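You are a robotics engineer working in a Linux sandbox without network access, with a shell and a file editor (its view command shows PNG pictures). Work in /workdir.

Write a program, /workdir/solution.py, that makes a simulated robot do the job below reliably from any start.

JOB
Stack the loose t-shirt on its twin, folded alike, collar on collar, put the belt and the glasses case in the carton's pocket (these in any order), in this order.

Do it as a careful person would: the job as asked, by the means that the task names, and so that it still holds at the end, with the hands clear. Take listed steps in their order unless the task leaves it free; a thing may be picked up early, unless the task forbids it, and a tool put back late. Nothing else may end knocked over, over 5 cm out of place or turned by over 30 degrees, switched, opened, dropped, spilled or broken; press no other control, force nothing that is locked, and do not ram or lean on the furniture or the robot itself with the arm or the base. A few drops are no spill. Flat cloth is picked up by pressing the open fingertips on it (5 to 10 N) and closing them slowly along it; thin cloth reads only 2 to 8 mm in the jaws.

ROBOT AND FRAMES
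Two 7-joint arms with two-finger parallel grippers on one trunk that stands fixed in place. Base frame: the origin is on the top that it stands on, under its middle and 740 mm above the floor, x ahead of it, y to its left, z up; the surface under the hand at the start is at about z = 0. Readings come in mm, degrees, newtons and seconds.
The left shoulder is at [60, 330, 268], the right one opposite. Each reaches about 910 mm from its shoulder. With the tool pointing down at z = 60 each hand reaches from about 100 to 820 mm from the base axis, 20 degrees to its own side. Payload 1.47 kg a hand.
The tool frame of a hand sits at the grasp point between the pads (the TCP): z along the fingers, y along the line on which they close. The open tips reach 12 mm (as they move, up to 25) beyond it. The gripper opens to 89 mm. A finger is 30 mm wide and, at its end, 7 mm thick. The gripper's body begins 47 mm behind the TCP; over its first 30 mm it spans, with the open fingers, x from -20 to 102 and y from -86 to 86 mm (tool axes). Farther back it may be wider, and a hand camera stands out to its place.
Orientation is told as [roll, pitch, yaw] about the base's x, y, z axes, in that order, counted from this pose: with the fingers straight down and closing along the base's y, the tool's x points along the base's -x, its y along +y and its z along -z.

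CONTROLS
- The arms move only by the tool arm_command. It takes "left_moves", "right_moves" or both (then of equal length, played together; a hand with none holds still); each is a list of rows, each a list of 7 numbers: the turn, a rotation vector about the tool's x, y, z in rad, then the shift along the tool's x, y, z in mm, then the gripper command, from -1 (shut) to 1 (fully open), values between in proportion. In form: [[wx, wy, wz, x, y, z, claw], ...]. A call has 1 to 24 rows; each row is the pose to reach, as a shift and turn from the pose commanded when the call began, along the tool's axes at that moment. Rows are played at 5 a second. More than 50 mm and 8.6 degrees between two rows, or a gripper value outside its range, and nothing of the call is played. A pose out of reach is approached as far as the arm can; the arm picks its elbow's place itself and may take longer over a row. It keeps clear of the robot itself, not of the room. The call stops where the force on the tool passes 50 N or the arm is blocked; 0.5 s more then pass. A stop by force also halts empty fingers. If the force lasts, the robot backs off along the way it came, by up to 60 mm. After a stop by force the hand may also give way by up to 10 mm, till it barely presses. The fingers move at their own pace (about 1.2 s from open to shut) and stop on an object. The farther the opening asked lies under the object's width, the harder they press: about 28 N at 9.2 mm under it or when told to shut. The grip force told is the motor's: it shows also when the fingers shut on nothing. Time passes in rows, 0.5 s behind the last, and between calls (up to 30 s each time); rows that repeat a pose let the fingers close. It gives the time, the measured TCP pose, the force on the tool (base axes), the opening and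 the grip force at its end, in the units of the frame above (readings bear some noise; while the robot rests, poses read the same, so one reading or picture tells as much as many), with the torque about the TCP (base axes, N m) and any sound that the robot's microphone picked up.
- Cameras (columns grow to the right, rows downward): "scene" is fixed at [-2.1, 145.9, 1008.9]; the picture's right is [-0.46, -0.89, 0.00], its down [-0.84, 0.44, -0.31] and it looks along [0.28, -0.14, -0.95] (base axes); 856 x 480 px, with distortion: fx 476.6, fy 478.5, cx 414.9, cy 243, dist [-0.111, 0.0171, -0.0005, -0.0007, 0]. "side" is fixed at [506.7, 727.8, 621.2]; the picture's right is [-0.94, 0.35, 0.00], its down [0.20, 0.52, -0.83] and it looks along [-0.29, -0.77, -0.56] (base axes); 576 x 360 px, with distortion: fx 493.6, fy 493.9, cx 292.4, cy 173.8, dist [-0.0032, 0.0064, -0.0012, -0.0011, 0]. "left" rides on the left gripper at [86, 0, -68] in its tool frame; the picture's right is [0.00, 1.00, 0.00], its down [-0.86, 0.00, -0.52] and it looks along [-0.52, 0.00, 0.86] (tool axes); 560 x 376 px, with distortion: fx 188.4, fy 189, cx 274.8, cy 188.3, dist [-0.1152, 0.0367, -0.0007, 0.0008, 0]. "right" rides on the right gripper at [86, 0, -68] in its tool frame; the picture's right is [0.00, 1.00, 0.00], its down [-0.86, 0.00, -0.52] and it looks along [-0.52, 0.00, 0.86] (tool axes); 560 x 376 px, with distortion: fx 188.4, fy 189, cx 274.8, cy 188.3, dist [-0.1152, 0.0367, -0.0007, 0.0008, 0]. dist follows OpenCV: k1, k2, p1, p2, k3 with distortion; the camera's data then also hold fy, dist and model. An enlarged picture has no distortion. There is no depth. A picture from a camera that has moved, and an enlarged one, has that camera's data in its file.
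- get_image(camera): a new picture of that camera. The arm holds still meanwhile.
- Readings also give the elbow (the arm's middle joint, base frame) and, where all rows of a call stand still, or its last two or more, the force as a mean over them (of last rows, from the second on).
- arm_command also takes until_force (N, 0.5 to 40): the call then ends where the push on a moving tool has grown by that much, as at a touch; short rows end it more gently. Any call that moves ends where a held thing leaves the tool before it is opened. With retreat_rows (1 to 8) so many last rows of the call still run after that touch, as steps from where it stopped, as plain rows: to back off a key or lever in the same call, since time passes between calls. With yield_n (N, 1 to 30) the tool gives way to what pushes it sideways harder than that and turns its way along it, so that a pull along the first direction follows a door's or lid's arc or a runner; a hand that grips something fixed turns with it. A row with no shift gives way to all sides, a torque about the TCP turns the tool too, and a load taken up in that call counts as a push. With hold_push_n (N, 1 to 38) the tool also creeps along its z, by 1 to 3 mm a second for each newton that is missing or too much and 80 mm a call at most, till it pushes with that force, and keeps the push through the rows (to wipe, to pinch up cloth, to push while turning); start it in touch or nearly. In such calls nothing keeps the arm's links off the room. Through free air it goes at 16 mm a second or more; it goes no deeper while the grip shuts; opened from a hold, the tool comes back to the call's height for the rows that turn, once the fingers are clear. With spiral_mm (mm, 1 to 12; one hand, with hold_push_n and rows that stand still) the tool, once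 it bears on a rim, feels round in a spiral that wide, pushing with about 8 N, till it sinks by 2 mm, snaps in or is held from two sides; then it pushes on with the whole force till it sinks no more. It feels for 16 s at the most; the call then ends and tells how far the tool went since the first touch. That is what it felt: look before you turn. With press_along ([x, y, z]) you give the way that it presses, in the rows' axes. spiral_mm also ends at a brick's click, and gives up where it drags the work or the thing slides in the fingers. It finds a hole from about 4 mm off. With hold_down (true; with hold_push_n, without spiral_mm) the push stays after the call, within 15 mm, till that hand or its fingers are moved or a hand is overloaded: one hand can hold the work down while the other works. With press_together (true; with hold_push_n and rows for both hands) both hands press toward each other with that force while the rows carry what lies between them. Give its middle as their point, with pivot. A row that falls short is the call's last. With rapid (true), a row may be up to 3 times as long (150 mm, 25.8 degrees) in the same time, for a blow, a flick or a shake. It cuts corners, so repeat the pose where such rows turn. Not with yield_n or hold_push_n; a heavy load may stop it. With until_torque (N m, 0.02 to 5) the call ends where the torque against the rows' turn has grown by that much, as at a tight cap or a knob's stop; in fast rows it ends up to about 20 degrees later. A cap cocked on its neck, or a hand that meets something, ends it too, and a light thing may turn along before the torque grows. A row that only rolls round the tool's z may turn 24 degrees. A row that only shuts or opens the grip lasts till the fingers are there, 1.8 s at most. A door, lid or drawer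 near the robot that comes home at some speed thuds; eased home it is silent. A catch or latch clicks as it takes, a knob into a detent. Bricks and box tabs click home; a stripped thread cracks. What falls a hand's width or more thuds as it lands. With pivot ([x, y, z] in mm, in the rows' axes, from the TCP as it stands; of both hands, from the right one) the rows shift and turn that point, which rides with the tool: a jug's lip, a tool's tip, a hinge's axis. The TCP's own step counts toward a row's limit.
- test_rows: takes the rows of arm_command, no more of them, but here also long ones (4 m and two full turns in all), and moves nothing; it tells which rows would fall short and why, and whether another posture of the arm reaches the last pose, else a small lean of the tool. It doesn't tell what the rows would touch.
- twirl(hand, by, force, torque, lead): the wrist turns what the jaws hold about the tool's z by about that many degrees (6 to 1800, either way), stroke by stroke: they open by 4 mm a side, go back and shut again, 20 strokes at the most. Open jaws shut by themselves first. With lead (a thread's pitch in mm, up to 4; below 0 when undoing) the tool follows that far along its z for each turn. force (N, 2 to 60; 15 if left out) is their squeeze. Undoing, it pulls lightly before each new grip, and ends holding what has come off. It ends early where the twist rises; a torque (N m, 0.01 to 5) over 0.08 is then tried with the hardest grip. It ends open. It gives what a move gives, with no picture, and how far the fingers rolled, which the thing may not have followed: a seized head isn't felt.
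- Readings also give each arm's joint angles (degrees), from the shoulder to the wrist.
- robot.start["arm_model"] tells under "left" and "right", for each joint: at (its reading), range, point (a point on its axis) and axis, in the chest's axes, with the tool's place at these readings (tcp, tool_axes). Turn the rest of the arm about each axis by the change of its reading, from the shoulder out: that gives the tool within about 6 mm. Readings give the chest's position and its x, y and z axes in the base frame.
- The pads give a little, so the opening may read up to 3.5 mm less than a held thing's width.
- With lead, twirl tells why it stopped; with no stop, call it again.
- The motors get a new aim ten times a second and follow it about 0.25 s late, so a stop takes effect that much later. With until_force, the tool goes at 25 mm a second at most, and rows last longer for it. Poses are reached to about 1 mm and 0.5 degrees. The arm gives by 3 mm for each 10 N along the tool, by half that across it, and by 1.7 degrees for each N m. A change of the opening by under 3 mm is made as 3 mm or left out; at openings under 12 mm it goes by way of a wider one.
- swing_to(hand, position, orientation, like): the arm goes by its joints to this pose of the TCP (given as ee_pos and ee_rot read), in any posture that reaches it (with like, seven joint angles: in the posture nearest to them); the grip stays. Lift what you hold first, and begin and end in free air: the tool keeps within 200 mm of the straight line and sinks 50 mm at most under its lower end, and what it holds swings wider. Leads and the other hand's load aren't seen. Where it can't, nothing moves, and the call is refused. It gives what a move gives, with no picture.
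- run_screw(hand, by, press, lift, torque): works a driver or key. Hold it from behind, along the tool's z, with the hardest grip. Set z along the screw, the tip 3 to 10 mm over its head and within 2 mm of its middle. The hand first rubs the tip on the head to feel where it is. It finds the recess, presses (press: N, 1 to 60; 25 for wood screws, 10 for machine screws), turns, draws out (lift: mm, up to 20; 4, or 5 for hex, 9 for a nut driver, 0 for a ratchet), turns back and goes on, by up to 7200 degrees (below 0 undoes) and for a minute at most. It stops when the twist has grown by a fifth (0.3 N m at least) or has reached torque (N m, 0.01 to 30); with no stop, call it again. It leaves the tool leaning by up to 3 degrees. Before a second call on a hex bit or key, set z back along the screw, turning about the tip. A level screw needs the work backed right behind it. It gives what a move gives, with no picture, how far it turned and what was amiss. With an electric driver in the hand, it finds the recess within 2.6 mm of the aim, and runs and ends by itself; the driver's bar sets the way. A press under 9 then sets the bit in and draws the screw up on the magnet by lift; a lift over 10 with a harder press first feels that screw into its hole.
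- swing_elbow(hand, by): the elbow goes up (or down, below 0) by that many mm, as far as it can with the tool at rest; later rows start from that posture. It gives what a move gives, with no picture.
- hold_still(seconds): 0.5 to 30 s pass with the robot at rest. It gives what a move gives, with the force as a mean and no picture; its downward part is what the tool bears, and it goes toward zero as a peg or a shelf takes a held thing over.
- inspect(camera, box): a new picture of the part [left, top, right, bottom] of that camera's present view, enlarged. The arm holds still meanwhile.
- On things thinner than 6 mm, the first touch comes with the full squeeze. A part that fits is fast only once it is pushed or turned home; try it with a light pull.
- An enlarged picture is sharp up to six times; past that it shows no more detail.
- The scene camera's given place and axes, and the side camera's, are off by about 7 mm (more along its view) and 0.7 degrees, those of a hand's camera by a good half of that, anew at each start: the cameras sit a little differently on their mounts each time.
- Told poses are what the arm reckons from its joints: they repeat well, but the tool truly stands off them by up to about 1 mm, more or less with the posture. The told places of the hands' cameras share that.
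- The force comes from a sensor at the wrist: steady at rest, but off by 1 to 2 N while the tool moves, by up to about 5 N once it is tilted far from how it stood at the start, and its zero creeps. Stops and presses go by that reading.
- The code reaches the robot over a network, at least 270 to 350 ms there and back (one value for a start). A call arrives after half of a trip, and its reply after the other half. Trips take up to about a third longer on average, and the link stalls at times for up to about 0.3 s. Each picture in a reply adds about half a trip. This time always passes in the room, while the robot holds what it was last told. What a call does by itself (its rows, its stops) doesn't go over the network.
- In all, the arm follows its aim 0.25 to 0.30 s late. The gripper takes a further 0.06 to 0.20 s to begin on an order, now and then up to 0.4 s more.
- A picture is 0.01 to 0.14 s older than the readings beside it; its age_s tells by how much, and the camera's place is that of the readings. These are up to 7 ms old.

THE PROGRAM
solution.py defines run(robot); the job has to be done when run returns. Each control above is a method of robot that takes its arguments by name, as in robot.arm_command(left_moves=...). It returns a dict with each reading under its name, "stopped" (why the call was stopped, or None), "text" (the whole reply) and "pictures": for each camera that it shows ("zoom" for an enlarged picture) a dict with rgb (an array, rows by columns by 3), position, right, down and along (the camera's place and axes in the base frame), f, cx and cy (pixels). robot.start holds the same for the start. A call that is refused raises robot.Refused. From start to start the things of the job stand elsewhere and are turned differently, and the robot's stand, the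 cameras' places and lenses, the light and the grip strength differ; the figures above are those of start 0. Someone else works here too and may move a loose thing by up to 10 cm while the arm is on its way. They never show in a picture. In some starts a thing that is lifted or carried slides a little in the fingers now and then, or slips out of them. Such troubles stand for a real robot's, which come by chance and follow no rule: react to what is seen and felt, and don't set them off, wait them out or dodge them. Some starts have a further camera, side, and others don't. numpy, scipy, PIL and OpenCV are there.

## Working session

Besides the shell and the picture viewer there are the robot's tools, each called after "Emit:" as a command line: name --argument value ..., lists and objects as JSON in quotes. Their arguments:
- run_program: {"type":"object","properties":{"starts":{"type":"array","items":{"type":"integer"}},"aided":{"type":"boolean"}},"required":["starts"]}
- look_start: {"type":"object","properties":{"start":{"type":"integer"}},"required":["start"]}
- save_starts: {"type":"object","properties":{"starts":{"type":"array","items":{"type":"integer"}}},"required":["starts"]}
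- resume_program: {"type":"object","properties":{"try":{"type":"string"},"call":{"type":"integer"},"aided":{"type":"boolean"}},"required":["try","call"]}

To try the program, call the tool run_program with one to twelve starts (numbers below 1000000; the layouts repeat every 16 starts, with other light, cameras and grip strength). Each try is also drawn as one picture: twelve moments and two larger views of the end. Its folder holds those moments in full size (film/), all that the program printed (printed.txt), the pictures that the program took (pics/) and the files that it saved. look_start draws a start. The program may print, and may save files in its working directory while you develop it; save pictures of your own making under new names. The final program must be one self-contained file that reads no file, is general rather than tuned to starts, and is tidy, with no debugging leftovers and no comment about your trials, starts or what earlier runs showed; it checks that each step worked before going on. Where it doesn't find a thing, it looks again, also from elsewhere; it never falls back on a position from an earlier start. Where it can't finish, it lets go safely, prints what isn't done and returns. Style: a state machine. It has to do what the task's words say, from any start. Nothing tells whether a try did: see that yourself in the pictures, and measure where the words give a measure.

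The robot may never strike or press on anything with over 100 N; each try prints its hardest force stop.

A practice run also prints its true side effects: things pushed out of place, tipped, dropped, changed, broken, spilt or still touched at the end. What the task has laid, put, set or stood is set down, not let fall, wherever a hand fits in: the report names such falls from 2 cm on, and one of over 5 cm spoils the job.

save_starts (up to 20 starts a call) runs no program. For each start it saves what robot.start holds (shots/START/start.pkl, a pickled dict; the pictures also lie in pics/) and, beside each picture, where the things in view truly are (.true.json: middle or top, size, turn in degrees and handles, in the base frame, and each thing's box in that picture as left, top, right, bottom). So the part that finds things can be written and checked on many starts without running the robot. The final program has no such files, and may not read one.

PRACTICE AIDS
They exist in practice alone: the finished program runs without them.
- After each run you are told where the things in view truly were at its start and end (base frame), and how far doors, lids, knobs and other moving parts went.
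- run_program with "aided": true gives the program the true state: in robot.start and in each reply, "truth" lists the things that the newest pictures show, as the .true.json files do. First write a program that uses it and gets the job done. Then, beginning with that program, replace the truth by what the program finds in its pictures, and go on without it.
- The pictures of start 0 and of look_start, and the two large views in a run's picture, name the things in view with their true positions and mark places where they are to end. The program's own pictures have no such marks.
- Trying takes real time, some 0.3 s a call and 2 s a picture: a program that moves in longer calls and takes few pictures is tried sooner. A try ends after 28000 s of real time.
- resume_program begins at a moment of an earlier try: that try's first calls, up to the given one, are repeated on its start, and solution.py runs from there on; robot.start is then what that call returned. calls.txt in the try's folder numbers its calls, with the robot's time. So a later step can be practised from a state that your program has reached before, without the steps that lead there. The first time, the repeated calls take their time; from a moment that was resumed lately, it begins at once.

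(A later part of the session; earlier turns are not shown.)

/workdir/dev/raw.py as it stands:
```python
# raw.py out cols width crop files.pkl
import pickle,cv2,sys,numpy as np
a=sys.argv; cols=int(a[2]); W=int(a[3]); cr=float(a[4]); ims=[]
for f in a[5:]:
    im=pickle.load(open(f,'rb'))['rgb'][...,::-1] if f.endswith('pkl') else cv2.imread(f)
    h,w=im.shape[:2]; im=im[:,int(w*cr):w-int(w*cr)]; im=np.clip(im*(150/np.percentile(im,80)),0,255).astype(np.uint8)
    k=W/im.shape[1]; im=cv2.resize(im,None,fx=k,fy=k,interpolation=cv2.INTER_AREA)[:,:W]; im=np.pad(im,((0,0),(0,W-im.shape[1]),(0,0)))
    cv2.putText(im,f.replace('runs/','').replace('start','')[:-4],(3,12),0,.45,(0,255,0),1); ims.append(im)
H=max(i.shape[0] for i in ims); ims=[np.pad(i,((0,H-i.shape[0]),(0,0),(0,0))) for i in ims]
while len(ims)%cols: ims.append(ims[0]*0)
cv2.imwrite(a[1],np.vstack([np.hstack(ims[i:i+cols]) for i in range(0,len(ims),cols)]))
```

Emit:
run_program --starts '[1020,1021,1022,1023,1028,1029,1030,1031,1032,1033,1034,1035]'

```text
start 1020: the program ran to its end; ended at 554 s after 279 calls; force stops 0; side effects: none; picture: runs/035_start1020/film.png
truly, at the start (base frame, mm): yellow t-shirt middle [532.0, -78.0, 30.0], its own corners (two of the hem, then the upper outer ends) [[502.0, -101.0, 8.0], [529.0, -97.0, 1.0], [607.0, -148.0, 1.0], [482.0, 14.0, 1.0]], the middle of its top edge [568.0, -43.0, 1.0], 21% lying open; belt middle [89.0, 180.0, 13.0], turned -5.0 degrees; carton's pocket top [514.0, 114.0, 4.0], turned -90.0 degrees; glasses case middle [231.0, 212.0, 18.0], turned 170.0 degrees; folded yellow t-shirt middle [511.0, 276.0, 14.0], turned -90.0 degrees; scrap tray middle [378.0, 517.0, 20.0], turned -90.0 degrees; returns carton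 middle [514.0, 233.0, 23.0], turned -90.0 degrees; blue roller middle [398.0, 654.0, 40.0], turned -90.0 degrees; blue roller middle [398.0, 706.0, 40.0], turned -90.0 degrees; blue roller middle [398.0, 758.0, 40.0], turned -90.0 degrees; thumb nut middle [485.0, 785.0, 70.0], turned -90.0 degrees
truly, at the end (base frame, mm): yellow t-shirt middle [505.0, 277.0, 37.0], its own corners (two of the hem, then the upper outer ends) [[588.0, 288.0, 38.0], [580.0, 242.0, 35.0], [527.0, 246.0, 42.0], [542.0, 326.0, 40.0]], the middle of its top edge [622.0, 281.0, 26.0], 28% lying open; belt middle [445.0, 113.0, 17.0], turned -35.0 degrees; carton's pocket top [514.0, 114.0, 4.0], turned -90.0 degrees; glasses case middle [573.0, 114.0, 22.0], turned -90.0 degrees; little bottle middle [324.0, -497.0, 39.0], turned -45.0 degrees; little bottle middle [456.0, -501.0, 39.0], turned -120.0 degrees; soap middle [390.0, -525.0, 28.0], turned -82.0 degrees; nail brush middle [324.0, -565.0, 35.0], turned -96.0 degrees; little bottle middle [456.0, -565.0, 39.0], turned -95.0 degrees; scrap tray middle [378.0, 517.0, 20.0], turned -90.0 degrees; soap middle [390.0, -605.0, 28.0], turned -96.0 degrees; little bottle middle [456.0, -629.0, 39.0], turned -70.0 degrees; gift box middle [338.0, -565.0, 17.0], turned 0.0 degrees; blue roller middle [398.0, 654.0, 40.0], turned -90.0 degrees; folded yellow t-shirt middle [512.0, 276.0, 14.0], turned -90.0 degrees; blue roller middle [398.0, 706.0, 40.0], turned -90.0 degrees
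grasp: the fingers met something on the way down
grasp: the fingers met something on the way down
grasp: the fingers met something on the way down
grasp: the fingers met something on the way down
grasp: the fingers met something on the way down
grasp: the fingers met something on the way down
grasp: the fingers met something on the way down
grasp: the fingers met something on the way down
grasp: the fingers met something on the way down
grasp: the fingers met something on the way down

start 1021: the program ran to its end; ended at 365 s after 161 calls; force stops 0; side effects: none; picture: runs/035_start1021/film.png
truly, at the start (base frame, mm): yellow t-shirt middle [459.0, -116.0, 30.0], its own corners (two of the hem, then the upper outer ends) [[425.0, -133.0, 8.0], [452.0, -135.0, 1.0], [519.0, -200.0, 1.0], [426.0, -17.0, 1.0]], the middle of its top edge [500.0, -89.0, 1.0], 21% lying open; belt middle [101.0, 72.0, 13.0], turned -163.0 degrees; carton's pocket top [421.0, 106.0, 4.0], turned -92.0 degrees; glasses case middle [88.0, 187.0, 18.0], turned -106.0 degrees; folded yellow t-shirt middle [424.0, 268.0, 14.0], turned -93.0 degrees; returns carton middle [425.0, 225.0, 23.0], turned -92.0 degrees; scrap tray middle [328.0, 517.0, 20.0], turned -90.0 degrees; little bottle middle [406.0, -501.0, 39.0], turned -120.0 degrees
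truly, at the end (base frame, mm): yellow t-shirt middle [410.0, 267.0, 37.0], its own corners (two of the hem, then the upper outer ends) [[512.0, 284.0, 35.0], [498.0, 212.0, 32.0], [436.0, 220.0, 36.0], [457.0, 329.0, 35.0]], the middle of its top edge [519.0, 266.0, 28.0], 27% lying open; belt middle [349.0, 105.0, 17.0], turned 105.0 degrees; carton's pocket top [421.0, 106.0, 4.0], turned -92.0 degrees; glasses case middle [481.0, 102.0, 22.0], turned -93.0 degrees; little bottle middle [406.0, -501.0, 39.0], turned -120.0 degrees; soap middle [340.0, -525.0, 28.0], turned -82.0 degrees; little bottle middle [406.0, -565.0, 39.0], turned -95.0 degrees; little bottle middle [274.0, -497.0, 39.0], turned -45.0 degrees; nail brush middle [274.0, -565.0, 35.0], turned -96.0 degrees; soap middle [340.0, -605.0, 28.0], turned -96.0 degrees; scrap tray middle [328.0, 517.0, 20.0], turned -90.0 degrees; little bottle middle [406.0, -629.0, 39.0], turned -70.0 degrees; folded yellow t-shirt middle [425.0, 268.0, 14.0], turned -93.0 degrees; blue roller middle [348.0, 654.0, 40.0], turned -90.0 degrees; gift box middle [288.0, -565.0, 17.0], turned 0.0 degrees; returns carton middle [425.0, 225.0, 23.0], turned -92.0 degrees

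start 1022: the program ran to its end; ended at 418 s after 183 calls; force stops 0; side effects: none; picture: runs/035_start1022/film.png
truly, at the start (base frame, mm): yellow t-shirt middle [467.0, -48.0, 30.0], its own corners (two of the hem, then the upper outer ends) [[431.0, -60.0, 7.0], [459.0, -65.0, 1.0], [516.0, -138.0, 1.0], [449.0, 55.0, 1.0]], the middle of its top edge [512.0, -26.0, 1.0], 22% lying open; belt middle [172.0, 134.0, 13.0], turned -139.0 degrees; carton's pocket top [503.0, 161.0, 4.0], turned -86.0 degrees; glasses case middle [257.0, 268.0, 18.0], turned -42.0 degrees; returns carton middle [495.0, 279.0, 23.0], turned -86.0 degrees; folded yellow t-shirt middle [489.0, 322.0, 14.0], turned -86.0 degrees; little bottle middle [456.0, -451.0, 39.0], turned -120.0 degrees
truly, at the end (base frame, mm): yellow t-shirt middle [479.0, 333.0, 36.0], its own corners (two of the hem, then the upper outer ends) [[572.0, 374.0, 33.0], [570.0, 289.0, 29.0], [506.0, 302.0, 35.0], [514.0, 385.0, 39.0]], the middle of its top edge [595.0, 335.0, 26.0], 28% lying open; belt middle [434.0, 161.0, 17.0], turned -166.0 degrees; carton's pocket top [505.0, 166.0, 4.0], turned -85.0 degrees; glasses case middle [561.0, 174.0, 22.0], turned -85.0 degrees; little bottle middle [324.0, -447.0, 39.0], turned -45.0 degrees; soap middle [390.0, -475.0, 28.0], turned -82.0 degrees; nail brush middle [324.0, -515.0, 35.0], turned -96.0 degrees; little bottle middle [456.0, -451.0, 39.0], turned -120.0 degrees; little bottle middle [456.0, -515.0, 39.0], turned -95.0 degrees; soap middle [390.0, -555.0, 28.0], turned -96.0 degrees; little bottle middle [456.0, -579.0, 39.0], turned -70.0 degrees; gift box middle [338.0, -515.0, 17.0], turned 0.0 degrees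; scrap tray middle [378.0, 567.0, 20.0], turned -90.0 degrees; folded yellow t-shirt middle [489.0, 327.0, 14.0], turned -86.0 degrees; returns carton middle [494.0, 284.0, 23.0], turned -85.0 degrees; blue roller middle [398.0, 704.0, 40.0], turned -90.0 degrees

start 1023: the program ran to its end; ended at 359 s after 159 calls; force stops 0; side effects: none; picture: runs/035_start1023/film.png
truly, at the start (base frame, mm): yellow t-shirt middle [487.0, -119.0, 30.0], its own corners (two of the hem, then the upper outer ends) [[456.0, -141.0, 8.0], [484.0, -138.0, 1.0], [561.0, -191.0, 1.0], [439.0, -27.0, 1.0]], the middle of its top edge [523.0, -85.0, 1.0], 21% lying open; belt middle [221.0, 90.0, 13.0], turned 105.0 degrees; carton's pocket top [431.0, 114.0, 4.0], turned -93.0 degrees; glasses case middle [89.0, 192.0, 18.0], turned 180.0 degrees; returns carton middle [437.0, 233.0, 23.0], turned -93.0 degrees; folded yellow t-shirt middle [437.0, 276.0, 14.0], turned -94.0 degrees
truly, at the end (base frame, mm): yellow t-shirt middle [430.0, 284.0, 38.0], its own corners (two of the hem, then the upper outer ends) [[528.0, 290.0, 40.0], [516.0, 275.0, 43.0], [469.0, 242.0, 34.0], [482.0, 341.0, 40.0]], the middle of its top edge [538.0, 276.0, 30.0], 25% lying open; belt middle [362.0, 116.0, 17.0], turned 72.0 degrees; carton's pocket top [431.0, 114.0, 4.0], turned -93.0 degrees; glasses case middle [491.0, 112.0, 22.0], turned -92.0 degrees; little bottle middle [324.0, -497.0, 39.0], turned -45.0 degrees; little bottle middle [456.0, -501.0, 39.0], turned -120.0 degrees; soap middle [390.0, -525.0, 28.0], turned -82.0 degrees; nail brush middle [324.0, -565.0, 35.0], turned -96.0 degrees; little bottle middle [456.0, -565.0, 39.0], turned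 -95.0 degrees; scrap tray middle [378.0, 517.0, 20.0], turned -90.0 degrees; soap middle [390.0, -605.0, 28.0], turned -96.0 degrees; little bottle middle [456.0, -629.0, 39.0], turned -70.0 degrees; gift box middle [338.0, -565.0, 17.0], turned 0.0 degrees; folded yellow t-shirt middle [438.0, 276.0, 14.0], turned -93.0 degrees; blue roller middle [398.0, 654.0, 40.0], turned -90.0 degrees; returns carton middle [437.0, 233.0, 23.0], turned -93.0 degrees

start 1028: the program ran to its end; ended at 401 s after 172 calls; force stops 0; side effects: none; picture: runs/035_start1028/film.png
truly, at the start (base frame, mm): yellow t-shirt middle [518.0, -103.0, 30.0], its own corners (two of the hem, then the upper outer ends) [[482.0, -115.0, 8.0], [510.0, -120.0, 1.0], [567.0, -193.0, 1.0], [500.0, 0.0, 1.0]], the middle of its top edge [563.0, -81.0, 2.0], 21% lying open; belt middle [139.0, 177.0, 13.0], turned -34.0 degrees; carton's pocket top [453.0, 116.0, 4.0], turned -92.0 degrees; glasses case middle [231.0, 173.0, 18.0], turned 179.0 degrees; folded yellow t-shirt middle [456.0, 278.0, 14.0], turned -92.0 degrees; returns carton middle [457.0, 235.0, 23.0], turned -92.0 degrees; scrap tray middle [378.0, 517.0, 20.0], turned -90.0 degrees; blue roller middle [398.0, 654.0, 40.0], turned -90.0 degrees
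truly, at the end (base frame, mm): yellow t-shirt middle [448.0, 282.0, 37.0], its own corners (two of the hem, then the upper outer ends) [[525.0, 277.0, 33.0], [523.0, 233.0, 30.0], [486.0, 252.0, 39.0], [517.0, 329.0, 43.0]], the middle of its top edge [563.0, 271.0, 26.0], 29% lying open; belt middle [384.0, 118.0, 17.0], turned -66.0 degrees; carton's pocket top [453.0, 116.0, 4.0], turned -92.0 degrees; glasses case middle [511.0, 112.0, 22.0], turned -92.0 degrees; little bottle middle [324.0, -497.0, 39.0], turned -45.0 degrees; little bottle middle [456.0, -501.0, 39.0], turned -120.0 degrees; soap middle [390.0, -525.0, 28.0], turned -82.0 degrees; nail brush middle [324.0, -565.0, 35.0], turned -96.0 degrees; little bottle middle [456.0, -565.0, 39.0], turned -95.0 degrees; scrap tray middle [378.0, 517.0, 20.0], turned -90.0 degrees; soap middle [390.0, -605.0, 28.0], turned -96.0 degrees; little bottle middle [456.0, -629.0, 39.0], turned -70.0 degrees; gift box middle [338.0, -565.0, 17.0], turned 0.0 degrees; blue roller middle [398.0, 654.0, 40.0], turned -90.0 degrees; folded yellow t-shirt middle [457.0, 278.0, 14.0], turned -92.0 degrees; returns carton middle [457.0, 235.0, 23.0], turned -92.0 degrees

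start 1029: the program ran to its end; ended at 367 s after 159 calls; force stops 0; side effects: none; picture: runs/035_start1029/film.png
truly, at the start (base frame, mm): yellow t-shirt middle [488.0, -113.0, 30.0], its own corners (two of the hem, then the upper outer ends) [[454.0, -129.0, 7.0], [481.0, -131.0, 1.0], [545.0, -199.0, 1.0], [461.0, -13.0, 1.0]], the middle of its top edge [531.0, -88.0, 1.0], 21% lying open; belt middle [227.0, 73.0, 13.0], turned -96.0 degrees; carton's pocket top [431.0, 110.0, 4.0], turned -92.0 degrees; glasses case middle [173.0, 235.0, 18.0], turned 42.0 degrees; folded yellow t-shirt middle [435.0, 272.0, 14.0], turned -93.0 degrees; returns carton middle [436.0, 229.0, 23.0], turned -92.0 degrees; scrap tray middle [378.0, 517.0, 20.0], turned -90.0 degrees
truly, at the end (base frame, mm): yellow t-shirt middle [433.0, 277.0, 38.0], its own corners (two of the hem, then the upper outer ends) [[522.0, 295.0, 38.0], [517.0, 246.0, 38.0], [458.0, 207.0, 36.0], [473.0, 324.0, 38.0]], the middle of its top edge [546.0, 268.0, 26.0], 26% lying open; belt middle [358.0, 116.0, 17.0], turned -159.0 degrees; carton's pocket top [431.0, 110.0, 4.0], turned -92.0 degrees; glasses case middle [488.0, 110.0, 22.0], turned 89.0 degrees; little bottle middle [324.0, -497.0, 39.0], turned -45.0 degrees; little bottle middle [456.0, -501.0, 39.0], turned -120.0 degrees; soap middle [390.0, -525.0, 28.0], turned -82.0 degrees; nail brush middle [324.0, -565.0, 35.0], turned -96.0 degrees; little bottle middle [456.0, -565.0, 39.0], turned -95.0 degrees; scrap tray middle [378.0, 517.0, 20.0], turned -90.0 degrees; soap middle [390.0, -605.0, 28.0], turned -96.0 degrees; little bottle middle [456.0, -629.0, 39.0], turned -70.0 degrees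; gift box middle [338.0, -565.0, 17.0], turned 0.0 degrees; blue roller middle [398.0, 654.0, 40.0], turned -90.0 degrees; folded yellow t-shirt middle [436.0, 272.0, 14.0], turned -93.0 degrees; returns carton middle [436.0, 229.0, 23.0], turned -92.0 degrees

start 1030: the program ran to its end; ended at 366 s after 164 calls; force stops 0; side effects: none; picture: runs/035_start1030/film.png
truly, at the start (base frame, mm): yellow t-shirt middle [490.0, -109.0, 30.0], its own corners (two of the hem, then the upper outer ends) [[452.0, -110.0, 8.0], [476.0, -123.0, 1.0], [510.0, -210.0, 1.0], [502.0, -6.0, 1.0]], the middle of its top edge [539.0, -101.0, 1.0], 21% lying open; belt middle [187.0, 109.0, 13.0], turned -90.0 degrees; carton's pocket top [436.0, 104.0, 4.0], turned -89.0 degrees; glasses case middle [186.0, 244.0, 18.0], turned -31.0 degrees; folded yellow t-shirt middle [431.0, 266.0, 14.0], turned -90.0 degrees; returns carton middle [434.0, 223.0, 23.0], turned -89.0 degrees; scrap tray middle [378.0, 517.0, 20.0], turned -90.0 degrees
truly, at the end (base frame, mm): yellow t-shirt middle [427.0, 266.0, 37.0], its own corners (two of the hem, then the upper outer ends) [[508.0, 271.0, 39.0], [504.0, 244.0, 32.0], [468.0, 226.0, 35.0], [464.0, 330.0, 36.0]], the middle of its top edge [544.0, 268.0, 26.0], 27% lying open; belt middle [372.0, 95.0, 17.0], turned -120.0 degrees; carton's pocket top [437.0, 101.0, 4.0], turned -89.0 degrees; glasses case middle [509.0, 103.0, 22.0], turned 90.0 degrees; little bottle middle [324.0, -497.0, 39.0], turned -45.0 degrees; little bottle middle [456.0, -501.0, 39.0], turned -120.0 degrees; soap middle [390.0, -525.0, 28.0], turned -82.0 degrees; nail brush middle [324.0, -565.0, 35.0], turned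 -96.0 degrees; little bottle middle [456.0, -565.0, 39.0], turned -95.0 degrees; scrap tray middle [378.0, 517.0, 20.0], turned -90.0 degrees; soap middle [390.0, -605.0, 28.0], turned -96.0 degrees; little bottle middle [456.0, -629.0, 39.0], turned -70.0 degrees; gift box middle [338.0, -565.0, 17.0], turned 0.0 degrees; blue roller middle [398.0, 654.0, 40.0], turned -90.0 degrees; folded yellow t-shirt middle [433.0, 263.0, 14.0], turned -90.0 degrees; blue roller middle [398.0, 706.0, 40.0], turned -90.0 degrees

start 1031: the program ran to its end; ended at 357 s after 159 calls; force stops 0; side effects: none; picture: runs/035_start1031/film.png
truly, at the start (base frame, mm): yellow t-shirt middle [506.0, -122.0, 30.0], its own corners (two of the hem, then the upper outer ends) [[470.0, -133.0, 8.0], [496.0, -139.0, 1.0], [550.0, -216.0, 1.0], [494.0, -19.0, 1.0]], the middle of its top edge [552.0, -104.0, 1.0], 22% lying open; belt middle [176.0, 89.0, 13.0], turned 110.0 degrees; carton's pocket top [507.0, 114.0, 4.0], turned -86.0 degrees; glasses case middle [225.0, 294.0, 18.0], turned 164.0 degrees; folded yellow t-shirt middle [494.0, 275.0, 14.0], turned -87.0 degrees; returns carton middle [500.0, 233.0, 23.0], turned -86.0 degrees; scrap tray middle [378.0, 517.0, 20.0], turned -90.0 degrees
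truly, at the end (base frame, mm): yellow t-shirt middle [492.0, 281.0, 38.0], its own corners (two of the hem, then the upper outer ends) [[581.0, 302.0, 40.0], [569.0, 256.0, 32.0], [515.0, 237.0, 40.0], [519.0, 346.0, 39.0]], the middle of its top edge [608.0, 280.0, 26.0], 27% lying open; belt middle [435.0, 107.0, 17.0], turned 84.0 degrees; carton's pocket top [507.0, 114.0, 4.0], turned -86.0 degrees; glasses case middle [565.0, 118.0, 22.0], turned 94.0 degrees; little bottle middle [324.0, -497.0, 39.0], turned -45.0 degrees; little bottle middle [456.0, -501.0, 39.0], turned -120.0 degrees; soap middle [390.0, -525.0, 28.0], turned -82.0 degrees; nail brush middle [324.0, -565.0, 35.0], turned -96.0 degrees; little bottle middle [456.0, -565.0, 39.0], turned -95.0 degrees; scrap tray middle [378.0, 517.0, 20.0], turned -90.0 degrees; soap middle [390.0, -605.0, 28.0], turned -96.0 degrees; little bottle middle [456.0, -629.0, 39.0], turned -70.0 degrees; gift box middle [338.0, -565.0, 17.0], turned 0.0 degrees; blue roller middle [398.0, 654.0, 40.0], turned -90.0 degrees; folded yellow t-shirt middle [495.0, 275.0, 14.0], turned -87.0 degrees; blue roller middle [398.0, 706.0, 40.0], turned -90.0 degrees

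start 1032: the program ran to its end; ended at 407 s after 181 calls; force stops 0; side effects: none; picture: runs/035_start1032/film.png
truly, at the start (base frame, mm): yellow t-shirt middle [521.0, 205.0, 30.0], its own corners (two of the hem, then the upper outer ends) [[494.0, 179.0, 8.0], [521.0, 186.0, 1.0], [604.0, 144.0, 1.0], [461.0, 290.0, 1.0]], the middle of its top edge [553.0, 244.0, 1.0], 21% lying open; belt middle [141.0, 600.0, 13.0], turned 0.0 degrees; carton's pocket top [424.0, 409.0, 4.0], turned -91.0 degrees; glasses case middle [180.0, 440.0, 18.0], turned -99.0 degrees; little bottle middle [456.0, -201.0, 39.0], turned -120.0 degrees; little bottle middle [324.0, -197.0, 39.0], turned -45.0 degrees; soap middle [390.0, -225.0, 28.0], turned -82.0 degrees; little bottle middle [456.0, -265.0, 39.0], turned -95.0 degrees; nail brush middle [324.0, -265.0, 35.0], turned -96.0 degrees; scrap tray middle [378.0, 817.0, 20.0], turned -90.0 degrees
truly, at the end (base frame, mm): yellow t-shirt middle [410.0, 576.0, 38.0], its own corners (two of the hem, then the upper outer ends) [[507.0, 577.0, 34.0], [503.0, 570.0, 39.0], [439.0, 539.0, 37.0], [456.0, 623.0, 36.0]], the middle of its top edge [515.0, 569.0, 35.0], 25% lying open; belt middle [352.0, 410.0, 17.0], turned -150.0 degrees; carton's pocket top [423.0, 411.0, 4.0], turned -90.0 degrees; glasses case middle [484.0, 414.0, 22.0], turned -89.0 degrees; returns carton middle [424.0, 530.0, 23.0], turned -90.0 degrees; little bottle middle [456.0, -329.0, 39.0], turned -70.0 degrees; pink towel middle [338.0, -546.0, 4.0], its own corners [[188.0, -402.0, 3.0], [196.0, -680.0, 7.0], [487.0, -693.0, 3.0], [487.0, -397.0, 3.0]], 97% lying open; soap middle [390.0, -305.0, 28.0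], turned -96.0 degrees; folded yellow t-shirt middle [422.0, 574.0, 14.0], turned -91.0 degrees; nail brush middle [324.0, -265.0, 35.0], turned -96.0 degrees; little bottle middle [456.0, -265.0, 39.0], turned -95.0 degrees; soap middle [390.0, -225.0, 28.0], turned -82.0 degrees; gift box middle [338.0, -265.0, 17.0], turned 0.0 degrees; little bottle middle [324.0, -197.0, 39.0], turned -45.0 degrees; little bottle middle [456.0, -201.0, 39.0], turned -120.0 degrees

start 1033: the program ran to its end; ended at 366 s after 159 calls; force stops 0; side effects: none; picture: runs/035_start1033/film.png
truly, at the start (base frame, mm): yellow t-shirt middle [456.0, -116.0, 30.0], its own corners (two of the hem, then the upper outer ends) [[428.0, -141.0, 7.0], [455.0, -135.0, 1.0], [536.0, -180.0, 1.0], [399.0, -29.0, 1.0]], the middle of its top edge [489.0, -79.0, 1.0], 21% lying open; belt middle [193.0, 66.0, 13.0], turned -146.0 degrees; carton's pocket top [433.0, 116.0, 4.0], turned -90.0 degrees; glasses case middle [60.0, 162.0, 18.0], turned -151.0 degrees; folded yellow t-shirt middle [431.0, 277.0, 14.0], turned -91.0 degrees; returns carton middle [433.0, 235.0, 23.0], turned -90.0 degrees; scrap tray middle [378.0, 517.0, 20.0], turned -90.0 degrees
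truly, at the end (base frame, mm): yellow t-shirt middle [421.0, 282.0, 37.0], its own corners (two of the hem, then the upper outer ends) [[508.0, 303.0, 33.0], [493.0, 253.0, 34.0], [463.0, 238.0, 35.0], [468.0, 317.0, 38.0]], the middle of its top edge [538.0, 282.0, 26.0], 28% lying open; belt middle [361.0, 117.0, 17.0], turned -176.0 degrees; carton's pocket top [433.0, 116.0, 4.0], turned -90.0 degrees; glasses case middle [489.0, 115.0, 22.0], turned -91.0 degrees; little bottle middle [324.0, -497.0, 39.0], turned -45.0 degrees; little bottle middle [456.0, -501.0, 39.0], turned -120.0 degrees; soap middle [390.0, -525.0, 28.0], turned -82.0 degrees; nail brush middle [324.0, -565.0, 35.0], turned -96.0 degrees; little bottle middle [456.0, -565.0, 39.0], turned -95.0 degrees; scrap tray middle [378.0, 517.0, 20.0], turned -90.0 degrees; soap middle [390.0, -605.0, 28.0], turned -96.0 degrees; little bottle middle [456.0, -629.0, 39.0], turned -70.0 degrees; gift box middle [338.0, -565.0, 17.0], turned 0.0 degrees; folded yellow t-shirt middle [432.0, 277.0, 14.0], turned -91.0 degrees; blue roller middle [398.0, 654.0, 40.0], turned -90.0 degrees; returns carton middle [433.0, 235.0, 23.0], turned -90.0 degrees

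start 1034: the program ran to its end; ended at 377 s after 160 calls; force stops 0; side effects: none; picture: runs/035_start1034/film.png
truly, at the start (base frame, mm): yellow t-shirt middle [489.0, -102.0, 30.0], its own corners (two of the hem, then the upper outer ends) [[460.0, -126.0, 8.0], [487.0, -121.0, 1.0], [567.0, -170.0, 1.0], [436.0, -13.0, 1.0]], the middle of its top edge [524.0, -66.0, 1.0], 21% lying open; belt middle [158.0, 17.0, 13.0], turned 46.0 degrees; carton's pocket top [412.0, 118.0, 4.0], turned -89.0 degrees; glasses case middle [89.0, 174.0, 18.0], turned 16.0 degrees; folded yellow t-shirt middle [407.0, 280.0, 14.0], turned -90.0 degrees; returns carton middle [410.0, 237.0, 23.0], turned -89.0 degrees; scrap tray middle [378.0, 517.0, 20.0], turned -90.0 degrees
truly, at the end (base frame, mm): yellow t-shirt middle [396.0, 283.0, 37.0], its own corners (two of the hem, then the upper outer ends) [[490.0, 305.0, 33.0], [483.0, 262.0, 36.0], [415.0, 229.0, 34.0], [427.0, 318.0, 36.0]], the middle of its top edge [507.0, 282.0, 26.0], 26% lying open; belt middle [343.0, 114.0, 17.0], turned 17.0 degrees; carton's pocket top [412.0, 118.0, 4.0], turned -89.0 degrees; glasses case middle [475.0, 123.0, 22.0], turned 90.0 degrees; little bottle middle [324.0, -497.0, 39.0], turned -45.0 degrees; little bottle middle [456.0, -501.0, 39.0], turned -120.0 degrees; soap middle [390.0, -525.0, 28.0], turned -82.0 degrees; nail brush middle [324.0, -565.0, 35.0], turned -96.0 degrees; little bottle middle [456.0, -565.0, 39.0], turned -95.0 degrees; scrap tray middle [378.0, 517.0, 20.0], turned -90.0 degrees; soap middle [390.0, -605.0, 28.0], turned -96.0 degrees; little bottle middle [456.0, -629.0, 39.0], turned -70.0 degrees; gift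 box middle [338.0, -565.0, 17.0], turned 0.0 degrees; folded yellow t-shirt middle [408.0, 280.0, 14.0], turned -90.0 degrees; blue roller middle [398.0, 654.0, 40.0], turned -90.0 degrees; returns carton middle [410.0, 237.0, 23.0], turned -89.0 degrees

start 1035: the program ran to its end; ended at 421 s after 180 calls; force stops 0; side effects: none; picture: runs/035_start1035/film.png
truly, at the start (base frame, mm): yellow t-shirt middle [429.0, 187.0, 30.0], its own corners (two of the hem, then the upper outer ends) [[392.0, 180.0, 7.0], [418.0, 172.0, 1.0], [465.0, 91.0, 1.0], [425.0, 291.0, 1.0]], the middle of its top edge [476.0, 203.0, 1.0], 21% lying open; belt middle [177.0, 378.0, 13.0], turned -170.0 degrees; carton's pocket top [420.0, 417.0, 4.0], turned -89.0 degrees; glasses case middle [78.0, 536.0, 18.0], turned -162.0 degrees; little bottle middle [324.0, -197.0, 39.0], turned -45.0 degrees; little bottle middle [456.0, -201.0, 39.0], turned -120.0 degrees; soap middle [390.0, -225.0, 28.0], turned -82.0 degrees
truly, at the end (base frame, mm): yellow t-shirt middle [410.0, 577.0, 37.0], its own corners (two of the hem, then the upper outer ends) [[510.0, 591.0, 33.0], [493.0, 556.0, 37.0], [464.0, 584.0, 32.0], [425.0, 627.0, 34.0]], the middle of its top edge [520.0, 585.0, 32.0], 27% lying open; belt middle [353.0, 407.0, 17.0], turned 70.0 degrees; carton's pocket top [424.0, 417.0, 4.0], turned -89.0 degrees; glasses case middle [483.0, 417.0, 22.0], turned 91.0 degrees; returns carton middle [422.0, 536.0, 23.0], turned -89.0 degrees; little bottle middle [456.0, -329.0, 39.0], turned -70.0 degrees; pink towel middle [339.0, -546.0, 4.0], its own corners [[188.0, -402.0, 3.0], [196.0, -680.0, 7.0], [487.0, -693.0, 3.0], [487.0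, -397.0, 3.0]], 97% lying open; soap middle [390.0, -305.0, 28.0], turned -96.0 degrees; folded yellow t-shirt middle [419.0, 580.0, 14.0], turned -89.0 degrees; nail brush middle [324.0, -265.0, 35.0], turned -96.0 degrees; little bottle middle [456.0, -265.0, 39.0], turned -95.0 degrees; soap middle [390.0, -225.0, 28.0], turned -82.0 degrees; gift box middle [338.0, -265.0, 17.0], turned 0.0 degrees; little bottle middle [324.0, -197.0, 39.0], turned -45.0 degrees; little bottle middle [456.0, -201.0, 39.0], turned -120.0 degrees
```

```bash
cd /workdir; cp solution.py dev/final_035.py; python3 dev/fpile.py 035; python3 dev/raw.py /tmp/b.png 5 380 0.0 $(ls runs/035_start1020/pics/*zoom.png | sed -n '14,18p') $(ls runs/035_start1020/pics/*zoom.png | tail -5); ls runs/035_start1020/pics/*zoom.png | wc -l; sed -n 128,175p runs/035_start1020/calls.txt | awk '{printf "%s:%s:%s ", $1,$2,$4}'
```

```text
035_start1020 twin [219. 182.] front,left,back,right [11 -1  5  2] larger [16.  1.] tips [119.   3.] sail [-6.  7.] landings 1
035_start1021 twin [216. 179.] front,left,back,right [-4  2 10 14] larger [ 5. 16.] tips [103.  -4.] sail [-23.   6.] landings 1
035_start1022 twin [217. 180.] front,left,back,right [8 9 2 5] larger [11. 13.] tips [116.  -0.] sail [-9.  1.] landings 1
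035_start1023 twin [216. 180.] front,left,back,right [-1  8  2 -3] larger [1. 4.] tips [106.   5.] sail [-20.  11.] landings 1
035_start1028 twin [217. 180.] front,left,back,right [ 9  4  7 -2] larger [17.  2.] tips [114.  -6.] sail [-5.  5.] landings 2
035_start1029 twin [219. 181.] front,left,back,right [16  3 -7 -2] larger [9. 1.] tips [125.  -1.] sail [-4.  5.] landings 1
035_start1030 twin [210. 175.] front,left,back,right [11  4  4 -3] larger [15.  1.] tips [115.   6.] sail [-2. 10.] landings 2
035_start1031 twin [214. 178.] front,left,back,right [13  4 -1 -3] larger [12.  2.] tips [118.  -4.] sail [-3.  5.] landings 1
035_start1032 twin [215. 179.] front,left,back,right [-1 -4  3  8] larger [2. 5.] tips [104.  -3.] sail [-27.   4.] landings 1
035_start1033 twin [219. 181.] front,left,back,right [8 2 8 3] larger [16.  5.] tips [117.   5.] sail [-7.  8.] landings 1
035_start1034 twin [218. 181.] front,left,back,right [ 1  4  8 -2] larger [10.  2.] tips [109.  -2.] sail [-18.   5.] landings 1
035_start1035 twin [216. 178.] front,left,back,right [ 7 -6  5 17] larger [12. 11.] tips [111.   1.] sail [-15.   1.] landings 1
[ 6.500e+00  2.500e+00  3.900e+00  2.800e+00  1.132e+02 -1.000e-01
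 -1.150e+01  5.800e+00] [6.1 4.  4.4 6.6 6.3 3.8 8.3 2.8]
37
128:296.8:arm_command 129:298.3:arm_command 130:302.1:arm_command 131:304.9:arm_command 132:306.2:arm_command 133:308.9:arm_command 134:310.1:arm_command 135:311.8:arm_command 136:313.8:arm_command 137:314.1:inspect 138:316.4:arm_command 139:316.7:get_image 140:318.6:swing_to 141:318.9:test_rows 142:322.8:arm_command 143:323.1:inspect 144:324.7:arm_command 145:325.8:arm_command 146:327.2:arm_command 147:330.5:swing_to 148:332.6:arm_command 149:333.8:arm_command 150:335.1:swing_to 151:337.9:arm_command 152:338.2:inspect 153:340.4:arm_command 154:340.7:get_image 155:342.7:swing_to 156:343.0:test_rows 157:346.8:arm_command 158:347.1:inspect 159:348.9:arm_command 160:350.7:arm_command 161:352.1:arm_command 162:355.5:swing_to 163:358.3:arm_command 164:358.6:inspect 165:361.4:arm_command 166:361.7:get_image 167:363.8:swing_to 168:364.1:test_rows 169:368.1:arm_command 170:368.4:inspect 171:370.8:arm_command 172:371.9:arm_command 173:373.3:arm_command 174:375.9:swing_to 175:378.7:arm_command 
```

View /tmp/a.png

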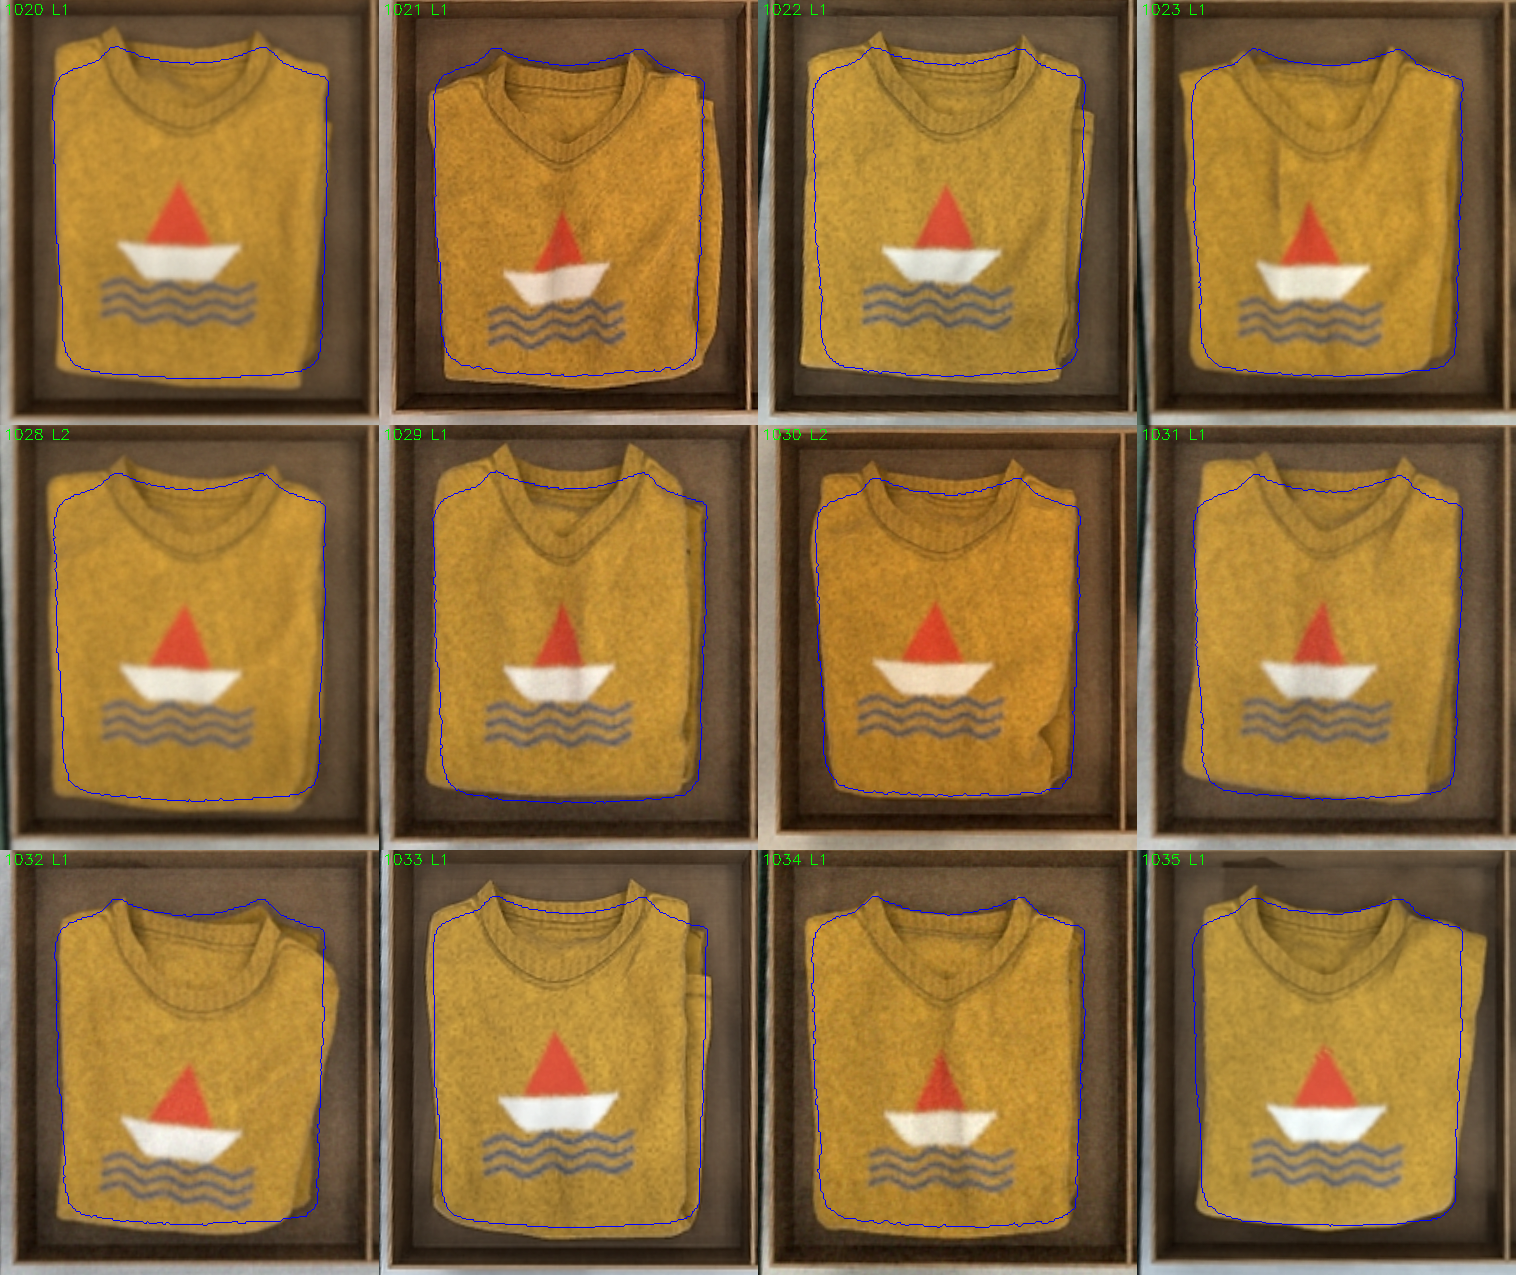

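View /tmp/b.png

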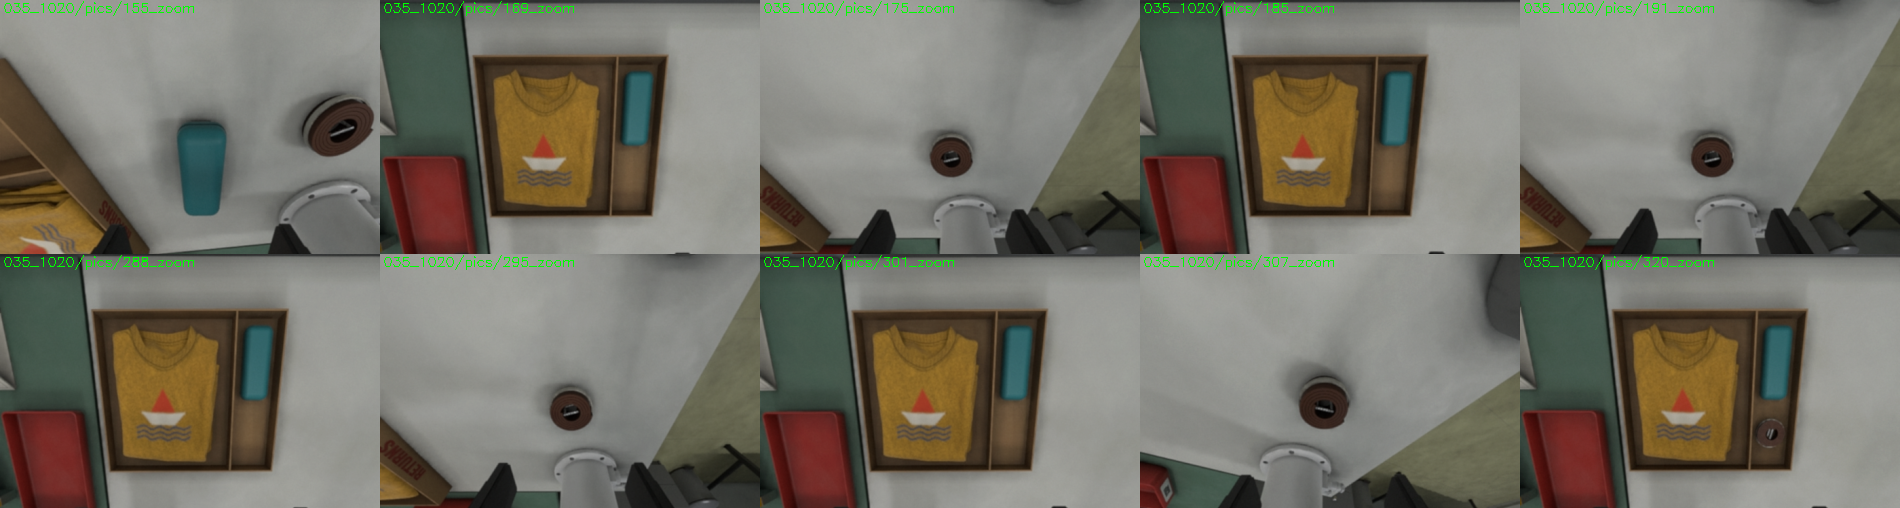

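```bash
cd /workdir && ls dev | head -100 && grep -n "def " dev/job.py | head -150
```

```text
build.sh
core.py
core_014.py
core_018.py
core_027.py
core_031.py
curlchk.py
dbg.py
dbg2.py
e1.py
e10.py
e11.py
e12.py
e13.py
e14.py
e15.py
e2.py
e3.py
e4.py
e5.py
e6.py
e7.py
e8.py
e9.py
edlib.py
exp.py
final.py
final_033.py
final_034.py
final_035.py
fland.py
flap.py
fpile.py
fseq.py
halfchk.py
height.py
hem.py
ik.py
job.py
job_014.py
job_018.py
job_020.py
job_021.py
job_022.py
job_023.py
job_024.py
job_027.py
job_029.py
job_031.py
job_032.py
job_033.py
job_034.py
land.py
lib.py
lib0.py
mock.py
mock2.py
mos.py
nth.py
pile.py
raw.py
see.py
seq.py
sheet.py
st.py
sum.py
tops.py
tuck.py
var.py
var_030.py
vis.py
waist.py
x.py
27:    def holds(seen):
39:    def holds(seen):
46:    def __init__(self, arms, hand):
53:    def pose(spot, yaw=180, lean=15, height=480):
58:    def go(self, spot, **pose):
64:    def plan(self, camera, middle, half, z):
68:    def wide(self):
71:    def close(self, middle, half, z):
84:    def __init__(self, plan, outline, angle):
95:    def lies_like(self, other):
98:    def edge(self, back, side):
103:    def middle(self, back):
106:    def neck(self):
114:    def centre(self, side):
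122:    def sides_folded(self):
131:    def hem_corners(self):
138:    def far_edge(self):
145:    def ends_broad(self):
150:    def shows_hem(self):
158:    def __init__(self, robot):
175:    def search(self, find, z, spots=LOOKOUTS, **pose):
183:    def see_carton(self, **pose):
195:    def loose_cloth(self, plan):
200:    def survey(self):
207:    def calibrate(self):
225:    def find_room(self):
242:    def read_shirt(self):
261:    def next_for_shirt(self):
274:    def tip_of(self, angle):
282:    def spread(self):
289:    def spread_from_cuff(self):
297:    def stretch(self, left, right, way):
310:        def pair(x, z):
324:    def trail(self, h):
336:    def pick_and_trail(self, h, place, then, top=3):
347:    def draw_out(self):
352:    def lay_again(self):
359:    def turn_over(self):
363:    def take_back(self):
367:    def flatten(self):
381:        def over(h, ahead, z):
395:    def fold_side(self, side, holds, bed=None):
425:    def fold_first_side(self):
432:    def fold_second_side(self):
443:    def abreast(self, h, xy, angle):
450:    def pocket(self):
453:    def twin(self):
456:    def slide_carton(self, goal):
470:    def fetch_carton(self):
480:    def lift_strip(self):
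487:        def over(h, ahead, z, aside=0):
500:    def over_pile(self, *way, toe=0, apart=SHOULDERS_APART, aside=0):
504:        def over(h, ahead, z, lean=0):
510:    def land_strip(self):
519:    def check_landing(self):
535:    def fold_over(self):
542:    def stroke(self):
551:    def check_stack(self):
573:    def pat(self):
583:    def return_carton(self):
594:    def find_thing(self):
602:    def holding(self, middle, yaw, height, dip=0):
608:    def awkwardness(self, hold):
621:    def slot(self):
628:    def way_to_pocket(self, yaw):
641:    def approach(self):
655:    def grasp(self):
671:    def check_grip(self):
675:    def stow(self):
693:    def check_pocket(self):
707:    def put_cloth_down(self):
717:    def park(self, h):
728:    def clear_hands(self):
737:    def recover(self):
745:    def finish(self):
759:    def run(self):
```

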